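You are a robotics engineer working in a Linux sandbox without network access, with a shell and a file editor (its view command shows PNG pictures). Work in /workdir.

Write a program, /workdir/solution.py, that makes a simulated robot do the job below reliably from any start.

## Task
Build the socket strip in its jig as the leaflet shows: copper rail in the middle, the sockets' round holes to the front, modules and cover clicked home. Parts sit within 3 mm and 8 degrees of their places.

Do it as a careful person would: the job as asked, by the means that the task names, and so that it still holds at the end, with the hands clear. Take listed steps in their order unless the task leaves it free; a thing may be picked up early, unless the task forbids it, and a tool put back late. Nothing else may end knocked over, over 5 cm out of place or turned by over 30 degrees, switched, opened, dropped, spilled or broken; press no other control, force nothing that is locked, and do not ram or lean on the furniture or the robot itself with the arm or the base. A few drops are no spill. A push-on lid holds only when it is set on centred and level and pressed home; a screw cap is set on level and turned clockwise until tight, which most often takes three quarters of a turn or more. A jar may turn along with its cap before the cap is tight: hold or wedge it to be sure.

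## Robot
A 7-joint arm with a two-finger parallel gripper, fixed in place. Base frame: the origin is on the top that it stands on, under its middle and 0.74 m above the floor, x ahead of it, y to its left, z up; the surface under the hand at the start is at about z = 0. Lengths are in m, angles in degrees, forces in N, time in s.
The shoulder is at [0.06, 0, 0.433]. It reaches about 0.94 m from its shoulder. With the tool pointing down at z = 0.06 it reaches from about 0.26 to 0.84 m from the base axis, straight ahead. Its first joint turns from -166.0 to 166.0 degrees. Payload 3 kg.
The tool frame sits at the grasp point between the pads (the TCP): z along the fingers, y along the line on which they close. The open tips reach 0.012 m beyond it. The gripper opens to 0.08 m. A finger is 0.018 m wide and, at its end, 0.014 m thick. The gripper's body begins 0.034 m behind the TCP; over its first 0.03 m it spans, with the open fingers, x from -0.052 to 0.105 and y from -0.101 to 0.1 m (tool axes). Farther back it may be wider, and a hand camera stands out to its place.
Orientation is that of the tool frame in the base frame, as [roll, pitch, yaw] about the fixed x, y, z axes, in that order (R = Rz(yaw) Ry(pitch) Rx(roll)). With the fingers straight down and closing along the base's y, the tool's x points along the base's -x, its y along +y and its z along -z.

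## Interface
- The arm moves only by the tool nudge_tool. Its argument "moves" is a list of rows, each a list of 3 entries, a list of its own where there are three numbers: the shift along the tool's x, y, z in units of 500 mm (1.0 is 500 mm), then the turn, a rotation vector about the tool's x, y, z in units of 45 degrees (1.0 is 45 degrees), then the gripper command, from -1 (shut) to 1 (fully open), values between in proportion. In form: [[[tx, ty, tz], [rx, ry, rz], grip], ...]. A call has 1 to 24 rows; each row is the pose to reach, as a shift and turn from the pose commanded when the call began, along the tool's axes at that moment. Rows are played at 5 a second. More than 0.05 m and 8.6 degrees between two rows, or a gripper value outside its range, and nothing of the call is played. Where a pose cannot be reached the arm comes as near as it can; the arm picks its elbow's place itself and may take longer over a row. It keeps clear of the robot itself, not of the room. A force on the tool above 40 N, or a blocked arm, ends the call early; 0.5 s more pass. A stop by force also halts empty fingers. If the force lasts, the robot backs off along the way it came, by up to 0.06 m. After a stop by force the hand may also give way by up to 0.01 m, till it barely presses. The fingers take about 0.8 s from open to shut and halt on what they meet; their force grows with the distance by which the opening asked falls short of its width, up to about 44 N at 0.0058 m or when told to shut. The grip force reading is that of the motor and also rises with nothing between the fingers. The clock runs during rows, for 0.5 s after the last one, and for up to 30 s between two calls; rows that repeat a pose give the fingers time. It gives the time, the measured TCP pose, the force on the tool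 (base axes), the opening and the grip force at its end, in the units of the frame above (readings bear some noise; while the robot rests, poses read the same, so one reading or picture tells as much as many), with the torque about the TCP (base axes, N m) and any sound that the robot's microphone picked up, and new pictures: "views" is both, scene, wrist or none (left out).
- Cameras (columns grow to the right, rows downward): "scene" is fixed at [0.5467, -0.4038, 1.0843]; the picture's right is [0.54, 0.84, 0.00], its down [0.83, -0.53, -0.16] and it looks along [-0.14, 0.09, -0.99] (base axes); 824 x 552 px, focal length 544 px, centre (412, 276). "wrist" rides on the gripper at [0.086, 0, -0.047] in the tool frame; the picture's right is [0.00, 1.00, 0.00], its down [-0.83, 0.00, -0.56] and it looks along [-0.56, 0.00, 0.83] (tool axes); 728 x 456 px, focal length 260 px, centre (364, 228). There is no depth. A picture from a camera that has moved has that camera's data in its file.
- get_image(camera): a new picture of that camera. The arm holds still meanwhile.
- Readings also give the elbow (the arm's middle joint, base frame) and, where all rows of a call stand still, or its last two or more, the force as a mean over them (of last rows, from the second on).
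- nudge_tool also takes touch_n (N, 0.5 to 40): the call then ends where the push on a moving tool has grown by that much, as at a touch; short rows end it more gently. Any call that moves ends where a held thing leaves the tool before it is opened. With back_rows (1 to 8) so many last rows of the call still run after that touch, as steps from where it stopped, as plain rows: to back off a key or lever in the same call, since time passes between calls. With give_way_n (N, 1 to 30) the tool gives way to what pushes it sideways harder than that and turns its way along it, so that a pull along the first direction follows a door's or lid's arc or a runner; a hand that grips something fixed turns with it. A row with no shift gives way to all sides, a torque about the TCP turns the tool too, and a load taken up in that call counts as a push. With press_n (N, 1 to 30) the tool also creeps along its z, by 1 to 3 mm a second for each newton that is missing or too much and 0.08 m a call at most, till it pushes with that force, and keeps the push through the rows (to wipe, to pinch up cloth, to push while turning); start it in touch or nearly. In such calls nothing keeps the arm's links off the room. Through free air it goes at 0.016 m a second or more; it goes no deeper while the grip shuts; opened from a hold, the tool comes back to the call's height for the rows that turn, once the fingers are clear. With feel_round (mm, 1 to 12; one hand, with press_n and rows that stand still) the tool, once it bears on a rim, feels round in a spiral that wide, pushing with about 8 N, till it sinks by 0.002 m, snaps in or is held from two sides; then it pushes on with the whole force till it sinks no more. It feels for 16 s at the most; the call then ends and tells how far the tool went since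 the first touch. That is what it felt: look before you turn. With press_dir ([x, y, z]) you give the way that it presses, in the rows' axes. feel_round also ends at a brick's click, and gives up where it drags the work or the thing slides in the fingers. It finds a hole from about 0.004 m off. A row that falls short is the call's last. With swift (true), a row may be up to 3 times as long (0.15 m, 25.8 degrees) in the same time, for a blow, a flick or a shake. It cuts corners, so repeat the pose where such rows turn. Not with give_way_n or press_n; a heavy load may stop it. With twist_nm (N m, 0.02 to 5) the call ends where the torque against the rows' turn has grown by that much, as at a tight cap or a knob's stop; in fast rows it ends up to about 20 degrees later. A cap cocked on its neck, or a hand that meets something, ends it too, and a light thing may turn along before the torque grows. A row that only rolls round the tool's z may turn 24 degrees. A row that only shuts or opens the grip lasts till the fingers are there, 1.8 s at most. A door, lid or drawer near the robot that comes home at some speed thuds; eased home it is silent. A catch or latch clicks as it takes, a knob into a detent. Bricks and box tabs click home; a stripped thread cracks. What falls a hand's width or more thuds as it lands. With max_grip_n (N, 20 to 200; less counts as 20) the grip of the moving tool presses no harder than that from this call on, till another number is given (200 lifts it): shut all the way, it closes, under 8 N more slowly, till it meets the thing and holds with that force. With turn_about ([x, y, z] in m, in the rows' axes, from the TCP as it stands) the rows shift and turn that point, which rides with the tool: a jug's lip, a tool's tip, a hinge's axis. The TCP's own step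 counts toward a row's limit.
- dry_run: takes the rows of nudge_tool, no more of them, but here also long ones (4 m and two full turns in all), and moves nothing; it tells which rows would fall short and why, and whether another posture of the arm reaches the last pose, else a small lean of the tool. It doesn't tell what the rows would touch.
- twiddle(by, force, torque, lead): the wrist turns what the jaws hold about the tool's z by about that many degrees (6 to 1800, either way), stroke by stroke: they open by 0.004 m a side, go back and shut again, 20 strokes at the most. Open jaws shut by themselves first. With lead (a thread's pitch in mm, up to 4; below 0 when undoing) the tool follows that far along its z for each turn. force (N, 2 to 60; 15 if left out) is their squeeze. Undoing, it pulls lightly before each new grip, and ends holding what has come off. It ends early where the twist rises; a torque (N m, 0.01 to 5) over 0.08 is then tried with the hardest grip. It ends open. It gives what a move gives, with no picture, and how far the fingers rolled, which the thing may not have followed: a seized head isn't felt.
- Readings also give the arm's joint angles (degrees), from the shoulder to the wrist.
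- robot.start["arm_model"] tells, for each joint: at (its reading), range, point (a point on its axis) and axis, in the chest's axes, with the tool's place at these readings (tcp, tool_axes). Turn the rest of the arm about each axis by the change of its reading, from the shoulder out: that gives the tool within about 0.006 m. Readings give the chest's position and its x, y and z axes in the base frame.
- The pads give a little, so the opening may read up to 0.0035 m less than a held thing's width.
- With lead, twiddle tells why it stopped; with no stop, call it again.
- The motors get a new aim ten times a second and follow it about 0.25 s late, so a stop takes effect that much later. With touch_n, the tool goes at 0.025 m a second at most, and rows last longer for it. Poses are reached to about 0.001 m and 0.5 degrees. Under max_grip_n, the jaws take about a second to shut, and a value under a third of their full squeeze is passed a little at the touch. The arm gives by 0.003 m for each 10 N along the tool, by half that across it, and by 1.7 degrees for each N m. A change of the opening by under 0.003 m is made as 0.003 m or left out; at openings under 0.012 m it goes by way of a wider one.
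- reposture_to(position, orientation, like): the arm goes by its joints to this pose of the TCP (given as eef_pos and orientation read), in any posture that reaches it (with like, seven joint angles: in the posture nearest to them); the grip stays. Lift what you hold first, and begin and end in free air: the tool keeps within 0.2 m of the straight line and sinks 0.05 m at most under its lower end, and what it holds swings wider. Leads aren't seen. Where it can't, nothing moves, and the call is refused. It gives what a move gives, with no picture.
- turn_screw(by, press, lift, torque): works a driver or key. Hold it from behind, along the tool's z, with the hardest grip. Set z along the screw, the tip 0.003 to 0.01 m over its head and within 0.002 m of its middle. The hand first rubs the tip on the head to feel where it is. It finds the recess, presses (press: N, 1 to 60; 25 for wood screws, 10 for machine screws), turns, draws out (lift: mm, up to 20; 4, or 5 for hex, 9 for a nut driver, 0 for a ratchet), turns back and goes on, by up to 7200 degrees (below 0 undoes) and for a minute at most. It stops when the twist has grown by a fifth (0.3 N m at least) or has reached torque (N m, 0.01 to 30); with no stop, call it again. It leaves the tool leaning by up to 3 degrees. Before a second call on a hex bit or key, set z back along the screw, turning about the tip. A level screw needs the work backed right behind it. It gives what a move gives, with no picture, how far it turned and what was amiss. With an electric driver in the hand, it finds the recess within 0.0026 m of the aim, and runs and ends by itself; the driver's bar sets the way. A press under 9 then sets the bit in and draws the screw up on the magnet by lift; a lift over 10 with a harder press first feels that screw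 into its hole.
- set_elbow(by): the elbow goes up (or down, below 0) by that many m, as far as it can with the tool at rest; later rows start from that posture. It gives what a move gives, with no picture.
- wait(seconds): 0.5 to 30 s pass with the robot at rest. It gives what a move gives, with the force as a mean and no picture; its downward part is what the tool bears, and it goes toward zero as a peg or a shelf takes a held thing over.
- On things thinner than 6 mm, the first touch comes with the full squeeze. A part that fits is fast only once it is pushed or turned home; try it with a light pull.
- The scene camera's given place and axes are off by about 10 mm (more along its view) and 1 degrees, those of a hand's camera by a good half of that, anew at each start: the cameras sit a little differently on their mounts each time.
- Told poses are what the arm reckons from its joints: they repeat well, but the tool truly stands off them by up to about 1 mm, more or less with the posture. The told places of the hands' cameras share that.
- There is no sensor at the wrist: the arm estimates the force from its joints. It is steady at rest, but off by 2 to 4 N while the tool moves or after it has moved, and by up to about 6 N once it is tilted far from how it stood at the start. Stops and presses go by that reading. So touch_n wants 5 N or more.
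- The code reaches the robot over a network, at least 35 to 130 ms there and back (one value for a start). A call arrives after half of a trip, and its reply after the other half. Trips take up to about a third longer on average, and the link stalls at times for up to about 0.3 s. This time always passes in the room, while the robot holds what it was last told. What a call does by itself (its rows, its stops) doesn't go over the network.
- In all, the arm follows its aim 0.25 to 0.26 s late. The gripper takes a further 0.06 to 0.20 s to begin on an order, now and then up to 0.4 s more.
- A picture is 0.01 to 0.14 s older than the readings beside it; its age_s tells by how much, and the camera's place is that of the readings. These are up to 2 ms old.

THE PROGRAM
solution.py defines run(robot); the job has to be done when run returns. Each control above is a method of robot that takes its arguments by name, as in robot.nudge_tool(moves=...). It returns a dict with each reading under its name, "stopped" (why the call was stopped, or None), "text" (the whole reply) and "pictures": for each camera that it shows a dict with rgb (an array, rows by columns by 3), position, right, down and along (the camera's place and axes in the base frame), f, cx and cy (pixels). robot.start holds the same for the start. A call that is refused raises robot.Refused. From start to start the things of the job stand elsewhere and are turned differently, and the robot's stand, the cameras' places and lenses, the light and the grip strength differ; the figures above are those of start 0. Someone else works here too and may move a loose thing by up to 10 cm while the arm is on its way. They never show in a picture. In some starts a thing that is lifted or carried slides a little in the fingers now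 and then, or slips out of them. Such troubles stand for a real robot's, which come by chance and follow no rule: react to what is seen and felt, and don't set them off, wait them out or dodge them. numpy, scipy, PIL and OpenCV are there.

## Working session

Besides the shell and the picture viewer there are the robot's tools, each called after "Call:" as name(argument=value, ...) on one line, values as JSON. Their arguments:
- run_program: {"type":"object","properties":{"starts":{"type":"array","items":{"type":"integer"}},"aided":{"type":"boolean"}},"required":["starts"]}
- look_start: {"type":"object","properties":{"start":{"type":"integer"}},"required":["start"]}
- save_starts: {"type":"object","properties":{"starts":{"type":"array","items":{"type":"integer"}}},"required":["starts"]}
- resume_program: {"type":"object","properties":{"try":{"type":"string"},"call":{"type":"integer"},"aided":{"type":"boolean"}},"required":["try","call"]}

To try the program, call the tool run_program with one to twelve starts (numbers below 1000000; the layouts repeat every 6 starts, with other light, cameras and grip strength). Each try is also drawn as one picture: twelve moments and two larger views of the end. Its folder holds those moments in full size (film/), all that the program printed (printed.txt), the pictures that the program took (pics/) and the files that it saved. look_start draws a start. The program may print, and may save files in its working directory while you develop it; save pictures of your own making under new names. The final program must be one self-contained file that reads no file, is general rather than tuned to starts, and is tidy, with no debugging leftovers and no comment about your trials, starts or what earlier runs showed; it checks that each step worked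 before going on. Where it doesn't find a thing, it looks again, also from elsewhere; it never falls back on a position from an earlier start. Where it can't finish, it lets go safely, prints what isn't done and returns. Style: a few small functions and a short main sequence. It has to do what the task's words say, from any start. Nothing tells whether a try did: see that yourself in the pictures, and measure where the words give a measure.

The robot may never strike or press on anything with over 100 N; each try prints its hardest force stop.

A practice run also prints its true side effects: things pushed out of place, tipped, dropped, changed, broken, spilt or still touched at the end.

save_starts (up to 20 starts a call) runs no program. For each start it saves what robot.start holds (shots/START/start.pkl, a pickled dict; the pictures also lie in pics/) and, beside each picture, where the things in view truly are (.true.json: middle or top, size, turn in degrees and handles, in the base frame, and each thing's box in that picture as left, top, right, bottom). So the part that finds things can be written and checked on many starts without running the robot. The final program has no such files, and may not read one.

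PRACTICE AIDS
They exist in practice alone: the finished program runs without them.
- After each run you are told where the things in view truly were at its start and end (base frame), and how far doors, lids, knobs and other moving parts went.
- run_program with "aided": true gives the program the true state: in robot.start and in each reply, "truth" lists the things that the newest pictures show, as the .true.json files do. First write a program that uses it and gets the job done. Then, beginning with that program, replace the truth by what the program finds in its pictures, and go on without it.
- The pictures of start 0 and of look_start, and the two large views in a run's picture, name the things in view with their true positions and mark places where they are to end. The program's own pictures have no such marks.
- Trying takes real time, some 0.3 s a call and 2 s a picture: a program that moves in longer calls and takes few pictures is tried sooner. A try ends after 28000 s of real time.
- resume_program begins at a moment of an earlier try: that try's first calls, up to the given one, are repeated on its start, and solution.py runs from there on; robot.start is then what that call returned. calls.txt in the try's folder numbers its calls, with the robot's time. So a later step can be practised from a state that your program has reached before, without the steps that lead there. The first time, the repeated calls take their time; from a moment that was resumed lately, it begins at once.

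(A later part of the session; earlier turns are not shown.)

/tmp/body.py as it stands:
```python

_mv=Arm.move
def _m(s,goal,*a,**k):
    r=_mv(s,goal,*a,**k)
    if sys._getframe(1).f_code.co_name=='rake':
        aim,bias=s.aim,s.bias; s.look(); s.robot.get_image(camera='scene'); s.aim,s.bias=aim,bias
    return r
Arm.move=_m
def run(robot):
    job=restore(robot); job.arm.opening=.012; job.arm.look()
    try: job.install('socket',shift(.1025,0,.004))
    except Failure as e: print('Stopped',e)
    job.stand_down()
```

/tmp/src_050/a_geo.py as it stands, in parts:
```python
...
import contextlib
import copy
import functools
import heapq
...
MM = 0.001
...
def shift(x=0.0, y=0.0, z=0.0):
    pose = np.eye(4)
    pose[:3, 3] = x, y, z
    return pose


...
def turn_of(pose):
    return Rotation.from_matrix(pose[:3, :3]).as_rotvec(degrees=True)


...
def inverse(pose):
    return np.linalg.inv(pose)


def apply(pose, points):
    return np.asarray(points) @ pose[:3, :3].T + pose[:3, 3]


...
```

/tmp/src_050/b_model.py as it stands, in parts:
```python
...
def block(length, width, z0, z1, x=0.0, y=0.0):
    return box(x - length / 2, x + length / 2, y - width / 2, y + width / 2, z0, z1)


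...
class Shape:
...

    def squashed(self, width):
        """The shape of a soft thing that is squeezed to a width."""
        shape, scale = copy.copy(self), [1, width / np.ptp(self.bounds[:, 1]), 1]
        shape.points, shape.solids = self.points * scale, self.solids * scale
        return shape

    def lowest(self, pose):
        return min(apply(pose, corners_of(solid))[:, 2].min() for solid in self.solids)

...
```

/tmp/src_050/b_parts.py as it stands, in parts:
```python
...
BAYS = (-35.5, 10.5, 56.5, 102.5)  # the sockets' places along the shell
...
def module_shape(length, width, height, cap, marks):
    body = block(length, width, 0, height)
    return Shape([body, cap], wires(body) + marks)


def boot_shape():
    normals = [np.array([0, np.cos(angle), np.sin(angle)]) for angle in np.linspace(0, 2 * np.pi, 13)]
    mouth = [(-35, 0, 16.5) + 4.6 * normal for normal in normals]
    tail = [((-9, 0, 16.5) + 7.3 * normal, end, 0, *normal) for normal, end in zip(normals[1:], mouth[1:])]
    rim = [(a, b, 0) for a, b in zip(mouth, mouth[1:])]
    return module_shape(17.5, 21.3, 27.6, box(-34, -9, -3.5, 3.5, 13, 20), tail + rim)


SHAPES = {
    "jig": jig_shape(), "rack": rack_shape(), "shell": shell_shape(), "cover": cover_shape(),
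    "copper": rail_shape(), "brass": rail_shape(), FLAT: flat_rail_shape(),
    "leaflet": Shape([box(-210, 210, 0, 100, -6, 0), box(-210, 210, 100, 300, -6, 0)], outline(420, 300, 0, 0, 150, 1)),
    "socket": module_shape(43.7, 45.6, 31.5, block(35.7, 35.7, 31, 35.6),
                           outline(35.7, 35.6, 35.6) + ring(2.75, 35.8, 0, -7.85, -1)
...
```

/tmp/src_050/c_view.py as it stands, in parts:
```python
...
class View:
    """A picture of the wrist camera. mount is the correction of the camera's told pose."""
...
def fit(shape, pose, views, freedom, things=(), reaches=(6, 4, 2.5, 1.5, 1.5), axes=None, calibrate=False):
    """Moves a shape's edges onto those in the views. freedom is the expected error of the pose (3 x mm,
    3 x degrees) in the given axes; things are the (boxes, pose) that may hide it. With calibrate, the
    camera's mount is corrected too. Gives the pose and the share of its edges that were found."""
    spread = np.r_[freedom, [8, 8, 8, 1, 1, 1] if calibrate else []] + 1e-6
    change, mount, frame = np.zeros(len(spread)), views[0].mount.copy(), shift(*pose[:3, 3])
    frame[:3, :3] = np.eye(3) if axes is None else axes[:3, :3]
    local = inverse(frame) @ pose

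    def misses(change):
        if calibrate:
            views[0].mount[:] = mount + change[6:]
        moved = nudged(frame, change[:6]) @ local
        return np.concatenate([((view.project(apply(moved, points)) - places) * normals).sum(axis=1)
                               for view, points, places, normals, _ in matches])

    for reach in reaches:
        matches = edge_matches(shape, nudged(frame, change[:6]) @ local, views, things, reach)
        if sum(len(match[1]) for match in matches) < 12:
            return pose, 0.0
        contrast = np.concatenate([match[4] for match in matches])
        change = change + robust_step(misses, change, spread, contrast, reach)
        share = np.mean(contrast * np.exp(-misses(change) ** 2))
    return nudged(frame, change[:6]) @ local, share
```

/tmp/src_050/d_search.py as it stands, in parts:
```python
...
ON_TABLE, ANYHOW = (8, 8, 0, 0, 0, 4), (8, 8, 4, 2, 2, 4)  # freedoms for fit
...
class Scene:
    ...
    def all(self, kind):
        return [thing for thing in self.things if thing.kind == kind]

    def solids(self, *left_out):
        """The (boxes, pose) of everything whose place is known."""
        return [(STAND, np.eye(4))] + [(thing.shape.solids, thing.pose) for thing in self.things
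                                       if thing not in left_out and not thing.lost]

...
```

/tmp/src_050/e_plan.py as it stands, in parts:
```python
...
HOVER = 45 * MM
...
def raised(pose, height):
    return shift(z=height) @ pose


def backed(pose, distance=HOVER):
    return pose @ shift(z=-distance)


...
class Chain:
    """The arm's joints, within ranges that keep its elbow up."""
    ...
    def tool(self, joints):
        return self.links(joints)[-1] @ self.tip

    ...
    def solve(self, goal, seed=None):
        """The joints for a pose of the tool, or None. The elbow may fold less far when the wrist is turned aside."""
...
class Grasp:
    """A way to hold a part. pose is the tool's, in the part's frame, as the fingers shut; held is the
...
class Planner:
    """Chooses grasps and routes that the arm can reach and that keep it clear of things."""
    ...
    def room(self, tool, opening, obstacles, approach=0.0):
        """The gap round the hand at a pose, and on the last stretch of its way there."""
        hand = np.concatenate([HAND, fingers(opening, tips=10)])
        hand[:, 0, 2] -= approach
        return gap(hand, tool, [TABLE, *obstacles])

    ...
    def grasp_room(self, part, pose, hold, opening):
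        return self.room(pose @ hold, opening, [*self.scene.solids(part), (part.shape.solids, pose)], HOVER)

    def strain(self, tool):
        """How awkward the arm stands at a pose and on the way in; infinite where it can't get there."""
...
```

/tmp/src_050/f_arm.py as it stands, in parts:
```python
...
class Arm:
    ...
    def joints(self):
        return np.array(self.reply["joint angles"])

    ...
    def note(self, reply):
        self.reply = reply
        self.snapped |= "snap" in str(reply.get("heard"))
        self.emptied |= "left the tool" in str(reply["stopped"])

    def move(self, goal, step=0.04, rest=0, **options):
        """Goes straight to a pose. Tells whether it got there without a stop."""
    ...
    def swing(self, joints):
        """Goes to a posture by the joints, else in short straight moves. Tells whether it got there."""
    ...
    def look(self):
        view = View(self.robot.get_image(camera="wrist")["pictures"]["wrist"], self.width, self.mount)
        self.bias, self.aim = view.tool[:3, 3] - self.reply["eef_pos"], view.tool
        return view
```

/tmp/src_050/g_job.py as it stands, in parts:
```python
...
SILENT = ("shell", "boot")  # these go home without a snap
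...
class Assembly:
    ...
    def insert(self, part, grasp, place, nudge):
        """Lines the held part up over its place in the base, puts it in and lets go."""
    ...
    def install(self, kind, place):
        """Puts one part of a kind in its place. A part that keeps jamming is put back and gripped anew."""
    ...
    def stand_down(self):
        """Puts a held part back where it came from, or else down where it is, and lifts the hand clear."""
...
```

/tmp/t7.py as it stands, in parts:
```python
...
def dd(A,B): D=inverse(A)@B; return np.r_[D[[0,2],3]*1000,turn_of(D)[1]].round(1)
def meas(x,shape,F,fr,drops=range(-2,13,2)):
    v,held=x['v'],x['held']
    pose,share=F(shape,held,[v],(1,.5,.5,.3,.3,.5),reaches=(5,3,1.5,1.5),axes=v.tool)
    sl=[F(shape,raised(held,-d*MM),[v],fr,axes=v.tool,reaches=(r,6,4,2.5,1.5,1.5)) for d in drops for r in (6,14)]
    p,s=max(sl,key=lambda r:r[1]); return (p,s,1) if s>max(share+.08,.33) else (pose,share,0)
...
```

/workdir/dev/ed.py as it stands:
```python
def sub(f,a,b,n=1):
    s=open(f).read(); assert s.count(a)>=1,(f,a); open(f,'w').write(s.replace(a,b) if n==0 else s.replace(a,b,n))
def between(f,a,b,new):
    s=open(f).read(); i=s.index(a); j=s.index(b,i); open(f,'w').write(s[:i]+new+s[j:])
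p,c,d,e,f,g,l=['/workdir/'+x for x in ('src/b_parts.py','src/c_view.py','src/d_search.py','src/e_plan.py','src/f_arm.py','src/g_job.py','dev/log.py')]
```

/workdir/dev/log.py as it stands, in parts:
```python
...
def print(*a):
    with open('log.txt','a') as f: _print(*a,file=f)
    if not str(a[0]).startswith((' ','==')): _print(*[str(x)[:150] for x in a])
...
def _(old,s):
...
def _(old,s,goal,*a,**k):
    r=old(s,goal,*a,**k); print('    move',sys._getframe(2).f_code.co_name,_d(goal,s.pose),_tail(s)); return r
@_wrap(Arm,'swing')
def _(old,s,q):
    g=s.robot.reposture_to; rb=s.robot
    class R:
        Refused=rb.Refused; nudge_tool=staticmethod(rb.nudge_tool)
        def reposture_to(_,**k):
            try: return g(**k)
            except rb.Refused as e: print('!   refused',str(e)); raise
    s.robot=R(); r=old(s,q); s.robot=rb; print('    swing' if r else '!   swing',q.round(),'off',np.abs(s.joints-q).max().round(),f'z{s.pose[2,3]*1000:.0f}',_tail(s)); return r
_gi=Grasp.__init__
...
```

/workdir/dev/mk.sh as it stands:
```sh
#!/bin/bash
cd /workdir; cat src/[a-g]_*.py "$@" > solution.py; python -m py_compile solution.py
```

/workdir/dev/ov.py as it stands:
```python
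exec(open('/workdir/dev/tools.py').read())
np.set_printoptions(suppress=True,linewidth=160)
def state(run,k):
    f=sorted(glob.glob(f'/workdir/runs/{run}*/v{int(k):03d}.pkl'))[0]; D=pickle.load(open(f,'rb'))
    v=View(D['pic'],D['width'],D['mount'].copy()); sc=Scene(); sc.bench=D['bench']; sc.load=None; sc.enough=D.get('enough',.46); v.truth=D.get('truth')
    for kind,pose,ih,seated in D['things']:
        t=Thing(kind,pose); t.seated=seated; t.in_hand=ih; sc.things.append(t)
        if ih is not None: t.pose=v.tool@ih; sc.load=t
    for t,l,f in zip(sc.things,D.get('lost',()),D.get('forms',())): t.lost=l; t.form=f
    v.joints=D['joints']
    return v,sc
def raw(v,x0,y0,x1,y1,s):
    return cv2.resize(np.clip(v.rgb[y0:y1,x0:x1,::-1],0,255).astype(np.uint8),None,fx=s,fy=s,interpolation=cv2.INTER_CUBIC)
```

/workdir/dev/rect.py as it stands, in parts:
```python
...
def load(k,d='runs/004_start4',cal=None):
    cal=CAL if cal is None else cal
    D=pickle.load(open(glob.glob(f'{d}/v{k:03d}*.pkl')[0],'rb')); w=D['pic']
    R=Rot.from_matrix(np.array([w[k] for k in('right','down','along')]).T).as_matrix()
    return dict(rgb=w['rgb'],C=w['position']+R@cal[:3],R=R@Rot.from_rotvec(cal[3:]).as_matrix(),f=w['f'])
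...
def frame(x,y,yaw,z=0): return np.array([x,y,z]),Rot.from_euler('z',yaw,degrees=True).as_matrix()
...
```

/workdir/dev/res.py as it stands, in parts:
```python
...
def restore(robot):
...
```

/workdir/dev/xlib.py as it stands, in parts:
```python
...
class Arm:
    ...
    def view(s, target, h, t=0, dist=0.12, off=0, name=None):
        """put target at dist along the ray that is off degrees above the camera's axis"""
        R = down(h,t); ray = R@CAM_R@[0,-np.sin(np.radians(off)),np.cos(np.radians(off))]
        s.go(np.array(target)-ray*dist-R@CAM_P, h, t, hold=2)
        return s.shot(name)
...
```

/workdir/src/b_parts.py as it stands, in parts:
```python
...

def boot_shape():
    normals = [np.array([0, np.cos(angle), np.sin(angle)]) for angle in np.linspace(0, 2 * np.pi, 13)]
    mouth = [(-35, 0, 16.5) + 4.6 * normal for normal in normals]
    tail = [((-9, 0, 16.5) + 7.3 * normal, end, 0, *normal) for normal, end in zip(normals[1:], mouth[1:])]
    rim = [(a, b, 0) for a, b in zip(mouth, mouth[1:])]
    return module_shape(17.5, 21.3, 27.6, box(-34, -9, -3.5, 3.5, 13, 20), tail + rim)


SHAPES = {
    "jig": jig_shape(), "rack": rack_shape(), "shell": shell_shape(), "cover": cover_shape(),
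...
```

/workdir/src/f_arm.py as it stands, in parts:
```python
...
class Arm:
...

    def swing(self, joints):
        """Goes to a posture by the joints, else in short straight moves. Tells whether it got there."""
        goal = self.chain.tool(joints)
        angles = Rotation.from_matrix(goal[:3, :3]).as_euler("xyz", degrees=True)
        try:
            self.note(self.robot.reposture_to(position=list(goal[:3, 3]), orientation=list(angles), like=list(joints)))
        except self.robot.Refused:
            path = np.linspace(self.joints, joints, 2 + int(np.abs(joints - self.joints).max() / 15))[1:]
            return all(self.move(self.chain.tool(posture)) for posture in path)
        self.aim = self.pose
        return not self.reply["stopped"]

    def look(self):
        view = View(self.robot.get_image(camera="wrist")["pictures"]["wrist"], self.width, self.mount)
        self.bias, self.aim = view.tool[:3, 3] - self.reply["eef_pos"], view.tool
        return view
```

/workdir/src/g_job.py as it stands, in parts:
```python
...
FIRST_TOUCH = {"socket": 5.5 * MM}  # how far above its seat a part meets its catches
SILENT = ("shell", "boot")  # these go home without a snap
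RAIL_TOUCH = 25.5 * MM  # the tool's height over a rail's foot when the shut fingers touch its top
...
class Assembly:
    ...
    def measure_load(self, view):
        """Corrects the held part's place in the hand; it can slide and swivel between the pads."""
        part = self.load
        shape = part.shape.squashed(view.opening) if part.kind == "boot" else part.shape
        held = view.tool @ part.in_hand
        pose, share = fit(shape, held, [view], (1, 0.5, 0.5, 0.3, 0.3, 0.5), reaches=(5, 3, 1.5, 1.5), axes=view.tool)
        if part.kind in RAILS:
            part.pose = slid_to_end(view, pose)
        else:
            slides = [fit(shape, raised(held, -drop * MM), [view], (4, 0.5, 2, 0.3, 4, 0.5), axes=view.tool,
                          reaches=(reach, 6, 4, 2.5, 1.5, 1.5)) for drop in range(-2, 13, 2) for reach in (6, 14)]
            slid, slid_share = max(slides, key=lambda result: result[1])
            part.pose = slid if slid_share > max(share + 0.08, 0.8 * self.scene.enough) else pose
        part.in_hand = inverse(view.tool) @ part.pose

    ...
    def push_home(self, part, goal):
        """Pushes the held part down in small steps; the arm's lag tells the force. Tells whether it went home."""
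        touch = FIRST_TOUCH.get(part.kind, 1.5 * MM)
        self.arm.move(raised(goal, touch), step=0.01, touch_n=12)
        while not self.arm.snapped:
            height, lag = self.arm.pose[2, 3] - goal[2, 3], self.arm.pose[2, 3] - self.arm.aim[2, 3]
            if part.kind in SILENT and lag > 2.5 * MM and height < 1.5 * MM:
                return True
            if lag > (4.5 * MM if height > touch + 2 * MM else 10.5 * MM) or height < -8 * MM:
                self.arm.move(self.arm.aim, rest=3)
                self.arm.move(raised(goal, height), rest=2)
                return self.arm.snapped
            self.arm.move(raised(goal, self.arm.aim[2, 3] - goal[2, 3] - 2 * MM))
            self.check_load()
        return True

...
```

```bash
cd /workdir; cat > /tmp/t9.py <<'E'
exec(open('/tmp/t7.py').read().split("E=[]")[0])
def boot2(w,sx,sz,cx=0):
    s=copy.copy(SHAPES['boot']); sc=[sx,w/.0213,sz]; c=np.array([cx*MM,0,.0138]); s.points=(s.points-c)*sc+c; s.solids=(s.solids-c)*sc+c; return s
for sx in (1,1.02,1.04,1.06):
    print(sx,[round(np.mean([fit2(boot2(x['w'],sx,sz),x['held'],[x['v']],(1,.5,.5,.3,.3,.5),reaches=(5,3,1.5,1.5),axes=x['v'].tool)[1] for x in good]),3) for sz in (.97,1,1.03,1.06)])
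for sx,sz in ((1.03,1),(1.04,1)):
  E=[]
  for x in V:
    r=meas(x,boot2(x['w'],sx,sz),fit2,(1,.5,2,.3,4,.5))
    E.append((np.array(x['T']['centre'])-apply(r[0],[-.013,0,.0138]))@x['held'][:3,:3]*1000)
    if not x['ok'] or x['d'][2]<-1.2 or r[2]: print(x['name'],int(x['ok']),x['d'][::2].round(1),x['T']['tilt'],f"{dd(x['held'],r[0])}{r[1]:.2f}{'*' if r[2] else ' '}",end=' | ')
  print(np.mean(E,0).round(2),np.std(E,0).round(2))
E
time python /tmp/t9.py
```

```text
1 [np.float64(0.43), np.float64(0.448), np.float64(0.447), np.float64(0.443)]
1.02 [np.float64(0.471), np.float64(0.472), np.float64(0.459), np.float64(0.438)]
1.04 [np.float64(0.485), np.float64(0.467), np.float64(0.449), np.float64(0.437)]
1.06 [np.float64(0.467), np.float64(0.454), np.float64(0.446), np.float64(0.436)]
start37/60 1 [ 1.5 -1.7] 0 [-0.2 -0.   0. ]0.46  | start45/52 1 [0.7 1.9] 1 [ 0.8  1.4 -0.8]0.48* | start52/54 1 [ 0.  -1.3] 0 [-0.1 -0.3  0. ]0.31  | start49/80 0 [ 1.7 -2.3] 1 [ 0.4 -1.3 -1.9]0.40* | start49/84 0 [ 2.2 -2. ] 1 [-1.2 -2.7  2.1]0.37* | start49/88 0 [ 0.7 -0.3] 1 [-0.9 -0.2 -0. ]0.29  | start51/56 0 [0.9 1. ] 0 [-0.1  0.4 -0.1]0.48  | start51/61 0 [ 2.  -0.1] 0 [-0.  -0.1  0. ]0.51  | start58/59 0 [-1.2 -3. ] 3 [-0.5 -2.3  0.2]0.56* | start58/62 0 [ 0.4 -1. ] 3 [1.3 0.2 0. ]0.51  | start65/54 0 [ 0.3 -2.1] 1 [-0.7 -0.4 -0.1]0.39  | start67/54 1 [0.3 1. ] 1 [ 0.3  2.1 -2. ]0.45* | start68/54 1 [-0.3 -3.2] 3 [ 2.1 -2.4 -3.5]0.44* | start69/60 1 [ 1.4 -0.5] 1 [ 0.8 -1.3 -0.3]0.50* | start70/55 0 [ 1.  -0.5] 0 [ 0.5  0.6 -2.4]0.50* | start70/60 0 [ 1.3 -0.9] 1 [-0.1 -0.1 -0. ]0.46  | start73/54 1 [-0.4 -4. ] 4 [-0.4 -3.1 -1.1]0.56* | start77/55 1 [-0.6 -1.9] 1 [ 0.5 -2.  -0.6]0.51* | start85/58 1 [ 1.  -2.2] 1 [-1.4 -1.8  2.1]0.46* | start107/54 0 [0.3 0.5] 1 [ 0.3  0.2 -0. ]0.45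  | start107/59 0 [ 0.8 -0.3] 0 [-0.2 -0.1 -0. ]0.51  | start98/65 0 [ 0.3 -1.6] 1 [ 0.   0.1 -0. ]0.33  | start98/70 0 [ 1.  -0.6] 0 [-0.2 -0.3  0. ]0.40  | [ 0.4   0.01 -0.08] [1.03 0.91 0.67]
start37/60 1 [ 1.5 -1.7] 0 [-0.4  0.  -0. ]0.45  | start45/52 1 [0.7 1.9] 1 [ 0.1  1.6 -0.5]0.49* | start52/54 1 [ 0.  -1.3] 0 [-0.1 -0.2  0. ]0.30  | start49/80 0 [ 1.7 -2.3] 1 [ 0.4 -1.4 -1.5]0.40* | start49/84 0 [ 2.2 -2. ] 1 [-1.2 -2.7  2.4]0.37* | start49/88 0 [ 0.7 -0.3] 1 [-0.8 -0.3  0. ]0.29  | start51/56 0 [0.9 1. ] 0 [ 0.1  0.3 -0. ]0.48  | start51/61 0 [ 2.  -0.1] 0 [-0.3 -0.1  0. ]0.50  | start58/59 0 [-1.2 -3. ] 3 [-0.3 -2.5  0.6]0.56* | start58/62 0 [ 0.4 -1. ] 3 [ 1.2  0.2 -0. ]0.47  | start65/54 0 [ 0.3 -2.1] 1 [-0.8 -0.4 -0. ]0.42  | start68/54 1 [-0.3 -3.2] 3 [ 0.  -1.7 -0.1]0.44* | start70/55 0 [ 1.  -0.5] 0 [ 0.5  0.5 -1.9]0.50* | start70/60 0 [ 1.3 -0.9] 1 [ 0.1 -0.2  0. ]0.45  | start73/54 1 [-0.4 -4. ] 4 [-0.3 -3.3 -0.6]0.56* | start77/55 1 [-0.6 -1.9] 1 [-1.2 -1.4  2.3]0.51* | start85/58 1 [ 1.  -2.2] 1 [-0.7  0.  -0. ]0.39  | start107/54 0 [0.3 0.5] 1 [ 0.4  0.2 -0. ]0.46  | start107/59 0 [ 0.8 -0.3] 0 [-0.1 -0.1  0. ]0.50  | start98/65 0 [ 0.3 -1.6] 1 [ 0.   0.1 -0. ]0.35  | start98/70 0 [ 1.  -0.6] 0 [-0.3 -0.3  0. ]0.39  | [ 0.36  0.01 -0.13] [1.01 0.91 0.73]
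real	0m25.518s
user	0m25.416s
sys	0m0.224s
```

```bash
cd /workdir; python - <<'E'
exec(open('dev/ed.py').read())
m='/workdir/src/b_model.py'; a='/workdir/src/a_geo.py'
between(p,'def boot_shape():','SHAPES = {','''def boot_shape(length=17.5, width=21.3, tip=-35):
    """It is soft, and takes another shape between the pads."""
    normals = [np.array([0, np.cos(angle), np.sin(angle)]) for angle in np.linspace(0, 2 * np.pi, 13)]
    root, mouth = (np.multiply(normals, [0, width / 21.3, 1]) * radius + (x, 0, 16.5)
                   for x, radius in ((-9, 7.4), (tip, 4.7)))
    tail = [(start, end, 0, *normal) for start, end, normal in zip(root[1:], mouth[1:], normals[1:])]
    rim = [(a, b, 0) for a, b in zip(mouth, mouth[1:])]
    return module_shape(length, width, 27.6, block(25, width / 3, 13, 20, -21.5), tail + rim)


''')
between(m,'    def squashed(self, width):','    def lowest(','')
sub(a,'import copy\n','')
sub(g,'''        shape = part.shape.squashed(view.opening) if part.kind == "boot" else part.shape
''','''        shape = boot_shape(17, view.opening / MM, -36.2) if part.kind == "boot" else part.shape
''')
sub(g,'(4, 0.5, 2, 0.3, 4, 0.5)','(1, 0.5, 2, 0.3, 4, 0.5)')
sub(c,'''    change, mount, frame = np.zeros(len(spread)), views[0].mount.copy(), shift(*pose[:3, 3])
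    frame[:3, :3] = np.eye(3) if axes is None else axes[:3, :3]
    local = inverse(frame) @ pose
''','''    frame = shift(*pose[:3, 3]) if axes is None else axes
    change, mount, local = np.zeros(len(spread)), views[0].mount.copy(), inverse(frame) @ pose
''')
sub(c,'''    3 x degrees) in the given axes; things''','''    3 x degrees) along and about the given axes; things''')
E
grep -n -A3 '^def fit' src/c_view.py; grep -n 'copy\.' src/*.py
cat > /tmp/t10.py <<'E'
exec(open('/workdir/dev/ov.py').read())
import re
V=pickle.load(open('/tmp/boots.pkl','rb'))
def dd(A,B): D=inverse(A)@B; return np.r_[D[[0,2],3]*1000,turn_of(D)[1]].round(1)
E=[];S=[]
for x in V:
    v=View(x['pic'],x['w'],x['mount']); held=x['held']; d=(np.array(x['T']['centre'])-apply(held,[-.013,0,.0138]))@held[:3,:3]*1000
    shape=boot_shape(17,x['w']/MM,-36.2)
    pose,share=fit(shape,held,[v],(1,.5,.5,.3,.3,.5),reaches=(5,3,1.5,1.5),axes=v.tool)
    p,s=max([fit(shape,raised(held,-dr*MM),[v],(1,.5,2,.3,4,.5),axes=v.tool,reaches=(r,6,4,2.5,1.5,1.5)) for dr in range(-2,13,2) for r in (6,14)],key=lambda r:r[1])
    r=(p,s,1) if s>max(share+.08,.33) else (pose,share,0); S.append(r[1])
    E.append((np.array(x['T']['centre'])-apply(r[0],[-.013,0,.0138]))@held[:3,:3]*1000)
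    if not x['ok'] or d[2]<-1.2 or r[2]: print(x['name'],int(x['ok']),d[::2].round(1),x['T']['tilt'],f"{dd(held,r[0])}{r[1]:.2f}{'*' if r[2] else ' '}",dd(held,p),round(s,2))
print(np.mean(E,0).round(2),np.std(E,0).round(2),np.mean(S))
R=[]
for d in sorted(glob.glob('/workdir/runs/047*')+glob.glob('/workdir/runs/050*')):
    t=open(d+'/log.txt').read(); run=os.path.basename(d)
    for m in re.finditer(r'look v(\d+) .*\n  find boot',t):
        v,sc=state(run,int(m.group(1))); b=sc.all('boot')[0]; R.append(fit(b.shape,b.pose,[v],ON_TABLE,sc.solids(b))[1])
print(np.mean(R))
E
python /tmp/t10.py
```

```text
101:def fit(shape, pose, views, freedom, things=(), reaches=(6, 4, 2.5, 1.5, 1.5), axes=None, calibrate=False):
102-    """Moves a shape's edges onto those in the views. freedom is the expected error of the pose (3 x mm,
103-    3 x degrees) along and about the given axes; things are the (boxes, pose) that may hide it. With calibrate, the
104-    camera's mount is corrected too. Gives the pose and the share of its edges that were found."""
start37/60 1 [ 1.5 -1.7] 0 [-0.   0.1 -0. ]0.46  [ 0.1 -1.7 -0.3] 0.54
start45/52 1 [0.7 1.9] 1 [0.3 1.8 0. ]0.51* [0.3 1.8 0. ] 0.51
start52/54 1 [ 0.  -1.3] 0 [ 0.1 -0.2  0. ]0.31  [ 0.1 -1.4  1.4] 0.38
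start49/80 0 [ 1.7 -2.3] 1 [-0.6 -2.1  0.9]0.38* [-0.6 -2.1  0.9] 0.38
start49/84 0 [ 2.2 -2. ] 1 [-0.4 -2.8  0.8]0.35* [-0.4 -2.8  0.8] 0.35
start49/88 0 [ 0.7 -0.3] 1 [-0.5 -0.1  0. ]0.29  [-1.2  0.1  1.1] 0.32
start51/56 0 [0.9 1. ] 0 [ 0.2  0.5 -0. ]0.49  [-0.6  1.1  0.2] 0.53
start51/61 0 [ 2.  -0.1] 0 [0.3 0.  0.1]0.54  [-0.4  0.2  0.8] 0.55
start58/59 0 [-1.2 -3. ] 3 [ 0.2 -2.3 -0.9]0.57* [ 0.2 -2.3 -0.9] 0.57
start58/62 0 [ 0.4 -1. ] 3 [ 2.1  0.4 -2.2]0.51* [ 2.1  0.4 -2.2] 0.51
start65/54 0 [ 0.3 -2.1] 1 [-0.9 -0.7  0. ]0.47  [-0.2 -1.  -0.3] 0.48
start67/54 1 [0.3 1. ] 1 [-0.2  1.3 -0. ]0.47* [-0.2  1.3 -0. ] 0.47
start68/54 1 [-0.3 -3.2] 3 [ 1.2 -1.9 -1.8]0.45* [ 1.2 -1.9 -1.8] 0.45
start70/55 0 [ 1.  -0.5] 0 [-0.5 -0.2  0. ]0.49  [-0.5 -0.4  0.7] 0.5
start70/60 0 [ 1.3 -0.9] 1 [ 0.2 -0.   0. ]0.51  [ 0.2 -0.   0. ] 0.51
start73/54 1 [-0.4 -4. ] 4 [ 0.5 -3.2 -2.1]0.57* [ 0.5 -3.2 -2.1] 0.57
start77/55 1 [-0.6 -1.9] 1 [-0.6 -0.1  0. ]0.45  [-0.2 -1.3  0.1] 0.52
start85/58 1 [ 1.  -2.2] 1 [-0.3 -2.   0.8]0.48* [-0.3 -2.   0.8] 0.48
start107/54 0 [0.3 0.5] 1 [ 0.5  0.3 -0. ]0.48  [ 0.3  0.8 -0.4] 0.51
start107/59 0 [ 0.8 -0.3] 0 [0.1 0.1 0. ]0.54  [-0.   0.2 -0.1] 0.55
start91/54 1 [ 0.  -0.5] 0 [-0.1 -1.  -0.1]0.55* [-0.1 -1.  -0.1] 0.55
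start98/65 0 [ 0.3 -1.6] 1 [ 0.2  0.2 -0. ]0.32  [-0.4 -1.9  0.7] 0.37
start98/70 0 [ 1.  -0.6] 0 [ 0.1 -0.1  0. ]0.44  [ 0.1 -0.3  0.4] 0.44
[ 0.26  0.   -0.16] [1.02 0.91 0.64] 0.4771188253512235
0.6253767798445224
```

```bash
cd /workdir; cat > /tmp/t11.py <<'E'
import glob,re,numpy as np,sys
for kind,nxt in (('boot','== cover'),('shell','== copper')):
  ok=[]
  for d in sorted(glob.glob('runs/04[0-7]*')+glob.glob('runs/05*')):
    try: t=open(d+'/log.txt').read()
    except: continue
    if '== '+kind not in t: continue
    t=t.split('== '+kind)[1].split(nxt)[0]; out=[]
    for seg in t.split('  load ')[1:]:
        L=re.findall(r'move push_home \[(.*?)\](.*)',seg)
        if not L: continue
        z=[-float(a.split()[2]) for a,b in L]; fail="didn't go in" in seg
        aim=1.5+z[0] if 'stopped' in L[0][1] else 1.5; h=1.5+z[0]
        for lag in z[1:len(z)-2*fail]:
            aim-=2; h=aim+lag
            if lag>2.5: break
        out.append((round(h,1),'F' if fail else 'ok',float(seg.split(']')[0].strip('[').split()[2])))
    if len(out)>1: print(kind,d[5:],out)
    elif out: ok.append(out[0][0])
  print(kind,sorted(ok))
E
python /tmp/t11.py
```

```text
boot 040_start49 [(6.0, 'F', -1.2), (6.8, 'F', -2.6), (7.5, 'F', 0.0), (5.9, 'F', -1.9), (6.5, 'F', 0.1), (5.9, 'F', 0.0), (5.4, 'F', -0.2), (5.7, 'ok', 0.1)]
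boot 040_start51 [(3.1, 'F', 3.2), (3.2, 'F', -0.0), (8.3, 'F', 0.1), (3.4, 'F', 0.1), (6.9, 'F', 0.1), (6.6, 'ok', 0.1)]
boot 040_start58 [(7.3, 'F', -1.3), (6.9, 'F', 0.0), (6.7, 'F', 0.3), (0.7, 'ok', 0.1)]
boot 041_start65 [(6.9, 'F', -0.6), (6.2, 'ok', -0.1)]
boot 042_start70 [(2.7, 'F', 1.6), (2.6, 'F', 0.2), (9.1, 'F', 0.0), (9.0, 'F', 0.0), (6.5, 'F', -0.0), (-0.3, 'ok', 0.1)]
boot 050_start107 [(2.7, 'F', 2.7), (2.6, 'F', 0.1), (3.1, 'F', 0.1), (2.5, 'F', -0.3), (6.0, 'F', 0.1), (0.3, 'ok', 0.1)]
boot 050_start98 [(2.3, 'F', 0.2), (2.2, 'F', 0.1), (7.5, 'F', -4.1), (7.3, 'F', 0.0), (5.8, 'F', -0.1), (-0.6, 'ok', 0.0)]
boot [-1.2, -0.9, -0.3, -0.2, -0.1, -0.1, -0.1, -0.1, -0.1, -0.1, 0.1, 0.1, 0.2, 0.2, 0.2, 0.2, 0.2, 0.2, 0.2, 0.2, 0.3, 0.3, 0.3, 0.3, 0.3, 0.3, 0.4, 0.4, 0.4, 0.4, 0.5, 0.5, 0.5, 0.6, 0.6, 0.7, 0.9, 0.9, 1.0]
shell 040_start49 [(3.4, 'F', -0.6), (4.0, 'F', 0.5), (3.7, 'F', 0.4), (0.4, 'ok', -0.0)]
shell [-0.9, -0.7, -0.6, -0.6, -0.5, -0.5, -0.5, -0.5, -0.4, -0.4, -0.4, -0.4, -0.4, -0.3, -0.3, -0.3, -0.3, -0.3, -0.3, -0.3, -0.3, -0.2, -0.2, -0.2, -0.2, -0.2, -0.2, -0.1, -0.1, -0.1, -0.1, -0.1, -0.1, 0.0, 0.0, 0.0, 0.0, 0.1, 0.1, 0.1, 0.1, 0.1, 0.2, 0.2, 0.2, 0.3, 0.3, 0.3, 0.4, 2.9]
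```

```bash
cd /workdir; python - <<'E'
exec(open('dev/ed.py').read())
sub(c,'''    3 x degrees) along and about the given axes; things are the (boxes, pose) that may hide it. With calibrate, the
    camera's''','''    3 x degrees) along and about the given axes; things are the (boxes, pose) that may hide it. With calibrate,
    the camera's''')
sub(g,'''SILENT = ("shell", "boot")  # these go home without a snap''','''SILENT = {"shell": 1.5 * MM, "boot": 4 * MM}  # these have no snap, and are home if they stop below this height''')
sub(g,'''lag > 2.5 * MM and height < 1.5 * MM:''','''lag > 2.5 * MM and height < SILENT[part.kind]:''')
between(f,'    def swing(self, joints):','    def look(','''    def swing(self, joints, short=False):
        """Goes to a posture by the joints. If that is refused it goes in short stages,
        and straight where one of those is refused too. Tells whether it got there."""
        goal = self.chain.tool(joints)
        angles = Rotation.from_matrix(goal[:3, :3]).as_euler("xyz", degrees=True)
        try:
            self.note(self.robot.reposture_to(position=list(goal[:3, 3]), orientation=list(angles), like=list(joints)))
        except self.robot.Refused:
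            stages = np.linspace(self.joints, joints, 2 + int(np.abs(joints - self.joints).max() / 15))[1:]
            return self.move(goal) if short else all(self.swing(stage, short=True) for stage in stages)
        self.aim = self.pose
        return not self.reply["stopped"]

''')
sub(l,"def _(old,s,q):","def _(old,s,q,**kw):")
sub(l,"s.robot=R(); r=old(s,q); s.robot=rb; print('    swing' if r else '!   swing',q.round(),","s.robot=R(); r=old(s,q,**kw); s.robot=rb; print('    swing' if r else '!   swing',q.round(),s.joints.round() if np.abs(s.joints-q).max()>10 else '',")
sub(l,"except rb.Refused as e: print('!   refused',str(e)); raise","except rb.Refused as e: print(' '*bool(kw)+'!   refused',str(e),s.joints.round()); raise")
E
cat > /tmp/body3.py <<'E'

def run(robot):
    job=restore(robot); job.arm.opening=job.arm.width; job.arm.look()
    for t in job.scene.all('socket'):
        if t.pose[2,3]>.008: t.seated=True
    n=sum(t.seated for t in job.scene.all('socket'))
    try: job.install('socket',shift(BAYS[n]*MM,0,.004))
    except Failure as e: print('Stopped',e)
    job.stand_down()
E
python dev/res.py 050_start99 27 /tmp/body3.py; grep -h -A3 'plan socket (17[5-7].*,-2[34]' runs/04[27]*/log.txt runs/050*/log.txt | grep -E 'plan|swing' | cut -c1-110
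```

```text
try 050_start99 call 155
  plan socket (175.4,-239.3,0.0) yaw -8.8 tilt 0.0 (180, 8, 0, 0)  2.5 0s
    swing [-45.  30. -27. 158. -78.  -6.  17.] off 3.0 z75 t266 F[1.5, -0.1, 0.9] w58.1 g0.0
  plan socket (176.4,-239.0,-0.0) yaw -8.7 tilt 0.0 (180, 8, 0, 0)  2.5 0s
    swing [-48.  29. -24. 158. -81.  -5.  20.] off 1.0 z74 t230 F[0.4, -0.1, 0.7] w58.3 g0.1
  plan socket (177.3,-238.4,-0.0) yaw -8.7 tilt 0.0 (180, 8, 0, 0)  2.5 0s
    swing [-46.  29. -26. 158. -80.  -6.  19.] off 2.0 z75 t220 F[0.4, 0.8, 0.2] w58.4 g0.0
  plan socket (175.7,-240.1,-0.0) yaw -9.2 tilt 0.0 (180, 8, 0, 0)  2.5 0s
    swing [-41.  29. -28. 162. -57.  -8.  -1.] off 8.0 z75 t206 F[0.6, -0.1, 0.9] w58.5 g0.0
  plan socket (176.8,-237.8,0.0) yaw -8.7 tilt 0.0 (180, 8, 0, 0)  2.5 0s
    swing [-45.  30. -27. 158. -79.  -6.  19.] off 4.0 z75 t226 F[3.8, -1.0, -0.5] w58.2 g0.1
  plan socket (176.8,-238.4,0.0) yaw -9.3 tilt 0.0 (180, 8, 0, 0)  2.5 0s
    swing [-49.  29. -24. 158. -81.  -4.  20.] off 2.0 z75 t233 F[-0.2, 0.9, -0.2] w58.5 g0.0
  plan socket (175.6,-239.7,-0.0) yaw -9.1 tilt 0.0 (180, 8, 0, 0)  2.5 1s
    swing [-47.  29. -25. 158. -79.  -5.  18.] off 2.0 z75 t288 F[0.3, 0.0, 2.0] w58.5 g0.0
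```

```bash
cd /workdir; cat > /tmp/t3.py <<'E'
exec(open('/workdir/dev/ov.py').read())
v,sc=state('050_start99',27); S=pickle.load(open('/workdir/runs/050_start99/start.pkl','rb')); ch=Chain(S); pl=Planner(ch,sc)
part=[s for s in sc.all('socket') if abs(s.pose[0,3]-.177)<.005][0]
for w in itertools.product((180,),(0,8,-8,15),(0,),(0,)):
    g=Grasp('socket',*w); P=part.pose@g.pose; print(w,round(pl.grasp_room(part,part.pose,g.pose,g.opening)*1000,1),round(pl.strain(P),1),*[None if (q:=ch.solve(x)) is None else q.round() for x in (P,backed(P))])
    for t in sc.things:
        if t is not part and (r:=pl.room(P,g.opening,[(t.shape.solids,t.pose)],HOVER))<.006: print('   ',t.kind,r)
E
python /tmp/t3.py
```

```text
(180, 0, 0, 0) 6.2 14.8 [-64.  41.   0. 165.  -0. -25. -55.] [-64.  28.   0. 170.  -0. -19. -55.]
(180, 8, 0, 0) 6.2 10.5 [-49.  39.  -8. 163.   4. -16. -49.] [-49.  29. -24. 158. -81.  -4.  20.]
(180, -8, 0, 0) 0.3 inf None None
(180, 15, 0, 0) 6.2 12.9 [-37.  39. -26. 157. -52.  -6.   1.] [-33.  27. -23. 165. -17.   1. -28.]
```

Call:
resume_program(try="050_start99", call=155, aided=true)

```text
start 99: the program ran to its end; ended at 261 s after 24 calls; force stops 0; side effects: none; picture: runs/051_start99/film.png
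truly, at the start (base frame, m): bottom shell middle [0.299, -0.324, 0.007], turned 3.0 degrees; brass rail middle [0.45, -0.08, 0.013], turned 0.0 degrees; copper rail middle [0.45, -0.05, 0.013], turned 0.0 degrees; brass rail middle [0.45, -0.11, 0.013], turned 0.0 degrees; cord boot middle [0.753, -0.107, 0.014], turned -20.0 degrees; socket module middle [0.176, -0.239, 0.018], turned -9.0 degrees; socket module middle [0.057, -0.269, 0.018], turned 16.0 degrees; socket module middle [0.25, -0.034, 0.018], turned 13.0 degrees; socket module middle [0.185, -0.089, 0.018], turned 4.0 degrees; switch module middle [0.736, -0.212, 0.019], turned -3.0 degrees; breaker module middle [0.788, -0.229, 0.02], turned -24.0 degrees; charger module middle [0.585, -0.096, 0.018], turned 35.0 degrees; surge module middle [0.659, -0.109, 0.018], turned 14.0 degrees; strip cover middle [0.704, -0.315, 0.016], turned 4.0 degrees
truly, at the end (base frame, m): bottom shell middle [0.459, -0.2, 0.015], turned 0.0 degrees; brass rail middle [0.484, -0.215, 0.019], turned 0.0 degrees; copper rail middle [0.484, -0.199, 0.019], turned 0.0 degrees; brass rail middle [0.484, -0.185, 0.019], turned 0.0 degrees; cord boot middle [0.753, -0.107, 0.014], turned -20.0 degrees; socket module middle [0.461, -0.2, 0.031], turned 0.0 degrees; socket module middle [0.415, -0.2, 0.031], turned 0.0 degrees; socket module middle [0.25, -0.034, 0.018], turned 13.0 degrees; socket module middle [0.185, -0.089, 0.018], turned 4.0 degrees; switch module middle [0.736, -0.212, 0.019], turned -3.0 degrees; breaker module middle [0.788, -0.229, 0.02], turned -24.0 degrees; charger module middle [0.585, -0.096, 0.018], turned 35.0 degrees; surge module middle [0.659, -0.109, 0.018], turned 14.0 degrees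; strip cover middle [0.704, -0.315, 0.016], turned 4.0 degrees; leaflet middle [0.514, 0.086, 0.133], turned 1.0 degrees
```

```bash
cd /workdir; grep -E 'swing|refused|plan' runs/051_start99/log.txt | cut -c1-170
```

```text
  plan socket (176.8,-238.4,0.0) yaw -9.3 tilt 0.0 (180, 8, 0, 0)  2.5 0s
    swing [-49.  29. -24. 158. -81.  -4.  20.]  off 2.0 z75 t233 F[-0.6, 0.0, 0.6] w58.5 g0.1
    swing [-21.  28.  -5. 138.  -3.  21. -22.]  off 0.0 z107 t249 F[1.5, -0.6, 1.9] w45.1 g37.9
    swing [-20.  31.  -5. 137.  -3.  19. -22.]  off 1.0 z87 t250 F[0.3, 0.4, 1.0] w45.1 g37.4
```

```bash
cd /workdir; awk '$2>243 && $2<249' runs/050_start99/calls.txt; cat > /tmp/body4.py <<'E'

def run(robot):
    job=restore(robot); job.arm.opening=0; job.arm.look()
    for t in job.scene.all('socket'):
        if t.pose[2,3]>.008: t.seated=True
    part=[s for s in job.scene.all('socket') if abs(s.pose[0,3]-.177)<.005][0]; g=Grasp('socket',180,8,0,0)
    part.in_hand,part.origin,job.load=inverse(g.held),part.pose,part
    try: job.insert(part,g,shift(BAYS[1]*MM,0,.004),np.eye(4))
    except Mishap as e: print('Stopped',e)
E
python dev/res.py 050_start99 28 /tmp/body4.py
```

```text
163 243.1 s nudge_tool
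164 244.7 s nudge_tool
165 245.9 s nudge_tool
166 247.4 s nudge_tool
167 248.4 s nudge_tool
try 050_start99 call 158
```

Call:
resume_program(try="050_start99", call=165, aided=true)

```text
start 99: the program ran to its end; ended at 266 s after 20 calls; force stops 0; side effects: none; picture: runs/052_start99/film.png
truly, at the start (base frame, m): bottom shell middle [0.299, -0.324, 0.007], turned 3.0 degrees; brass rail middle [0.45, -0.08, 0.013], turned 0.0 degrees; copper rail middle [0.45, -0.05, 0.013], turned 0.0 degrees; brass rail middle [0.45, -0.11, 0.013], turned 0.0 degrees; cord boot middle [0.753, -0.107, 0.014], turned -20.0 degrees; socket module middle [0.176, -0.239, 0.018], turned -9.0 degrees; socket module middle [0.057, -0.269, 0.018], turned 16.0 degrees; socket module middle [0.25, -0.034, 0.018], turned 13.0 degrees; socket module middle [0.185, -0.089, 0.018], turned 4.0 degrees; switch module middle [0.736, -0.212, 0.019], turned -3.0 degrees; breaker module middle [0.788, -0.229, 0.02], turned -24.0 degrees; charger module middle [0.585, -0.096, 0.018], turned 35.0 degrees; surge module middle [0.659, -0.109, 0.018], turned 14.0 degrees; strip cover middle [0.704, -0.315, 0.016], turned 4.0 degrees
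truly, at the end (base frame, m): bottom shell middle [0.459, -0.2, 0.015], turned 0.0 degrees; brass rail middle [0.484, -0.215, 0.019], turned 0.0 degrees; copper rail middle [0.484, -0.201, 0.019], turned 0.0 degrees; brass rail middle [0.484, -0.185, 0.019], turned 0.0 degrees; cord boot middle [0.753, -0.107, 0.014], turned -20.0 degrees; socket module middle [0.462, -0.2, 0.03], turned 0.0 degrees; socket module middle [0.416, -0.2, 0.031], turned 0.0 degrees; socket module middle [0.25, -0.034, 0.018], turned 13.0 degrees; socket module middle [0.185, -0.089, 0.018], turned 4.0 degrees; switch module middle [0.736, -0.212, 0.019], turned -3.0 degrees; breaker module middle [0.788, -0.229, 0.02], turned -24.0 degrees; charger module middle [0.585, -0.096, 0.018], turned 35.0 degrees; surge module middle [0.659, -0.109, 0.018], turned 14.0 degrees; strip cover middle [0.704, -0.315, 0.016], turned 4.0 degrees; leaflet middle [0.514, 0.086, 0.133], turned 1.0 degrees
!   refused it found no way there; nothing moved [ -34.   36.  -37.  150. -105.  -14.   48.]
```

```bash
cd /workdir; grep -E 'swing|refused|plan|genexpr|move swing' runs/052_start99/log.txt | cut -c1-200
```

```text
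!   refused it found no way there; nothing moved [ -34.   36.  -37.  150. -105.  -14.   48.]
    swing [-32.  35. -32. 149. -90.  -9.  38.]  off 3.0 z68 t248 F[0.3, 0.0, 1.1] w45.1 g37.8
    swing [-30.  34. -27. 147. -76.  -4.  28.]  off 1.0 z70 t249 F[0.6, 1.5, 2.8] w45.1 g37.7
    swing [-28.  33. -23. 145. -61.   1.  18.]  off 2.0 z74 t250 F[0.5, 1.1, 0.1] w45.1 g37.5
    swing [-26.  31. -18. 144. -47.   6.   8.]  off 1.0 z81 t251 F[1.1, 1.0, -0.4] w45.1 g37.5
    swing [-24.  30. -14. 142. -32.  11.  -2.]  off 0.0 z89 t252 F[0.7, 1.3, 1.3] w45.1 g37.8
    swing [-23.  29.  -9. 140. -18.  16. -12.]  off 1.0 z98 t253 F[-0.1, -0.2, 0.1] w45.1 g37.6
    swing [-21.  28.  -5. 138.  -3.  21. -22.]  off 1.0 z107 t254 F[-0.3, 0.6, 1.1] w45.1 g38.0
    swing [-21.  28.  -5. 138.  -3.  21. -22.]  off 1.0 z107 t254 F[-0.3, 0.6, 1.1] w45.1 g38.0
    swing [-20.  31.  -5. 137.  -3.  19. -22.]  off 1.0 z87 t255 F[0.7, 1.3, 0.1] w45.1 g38.3
```

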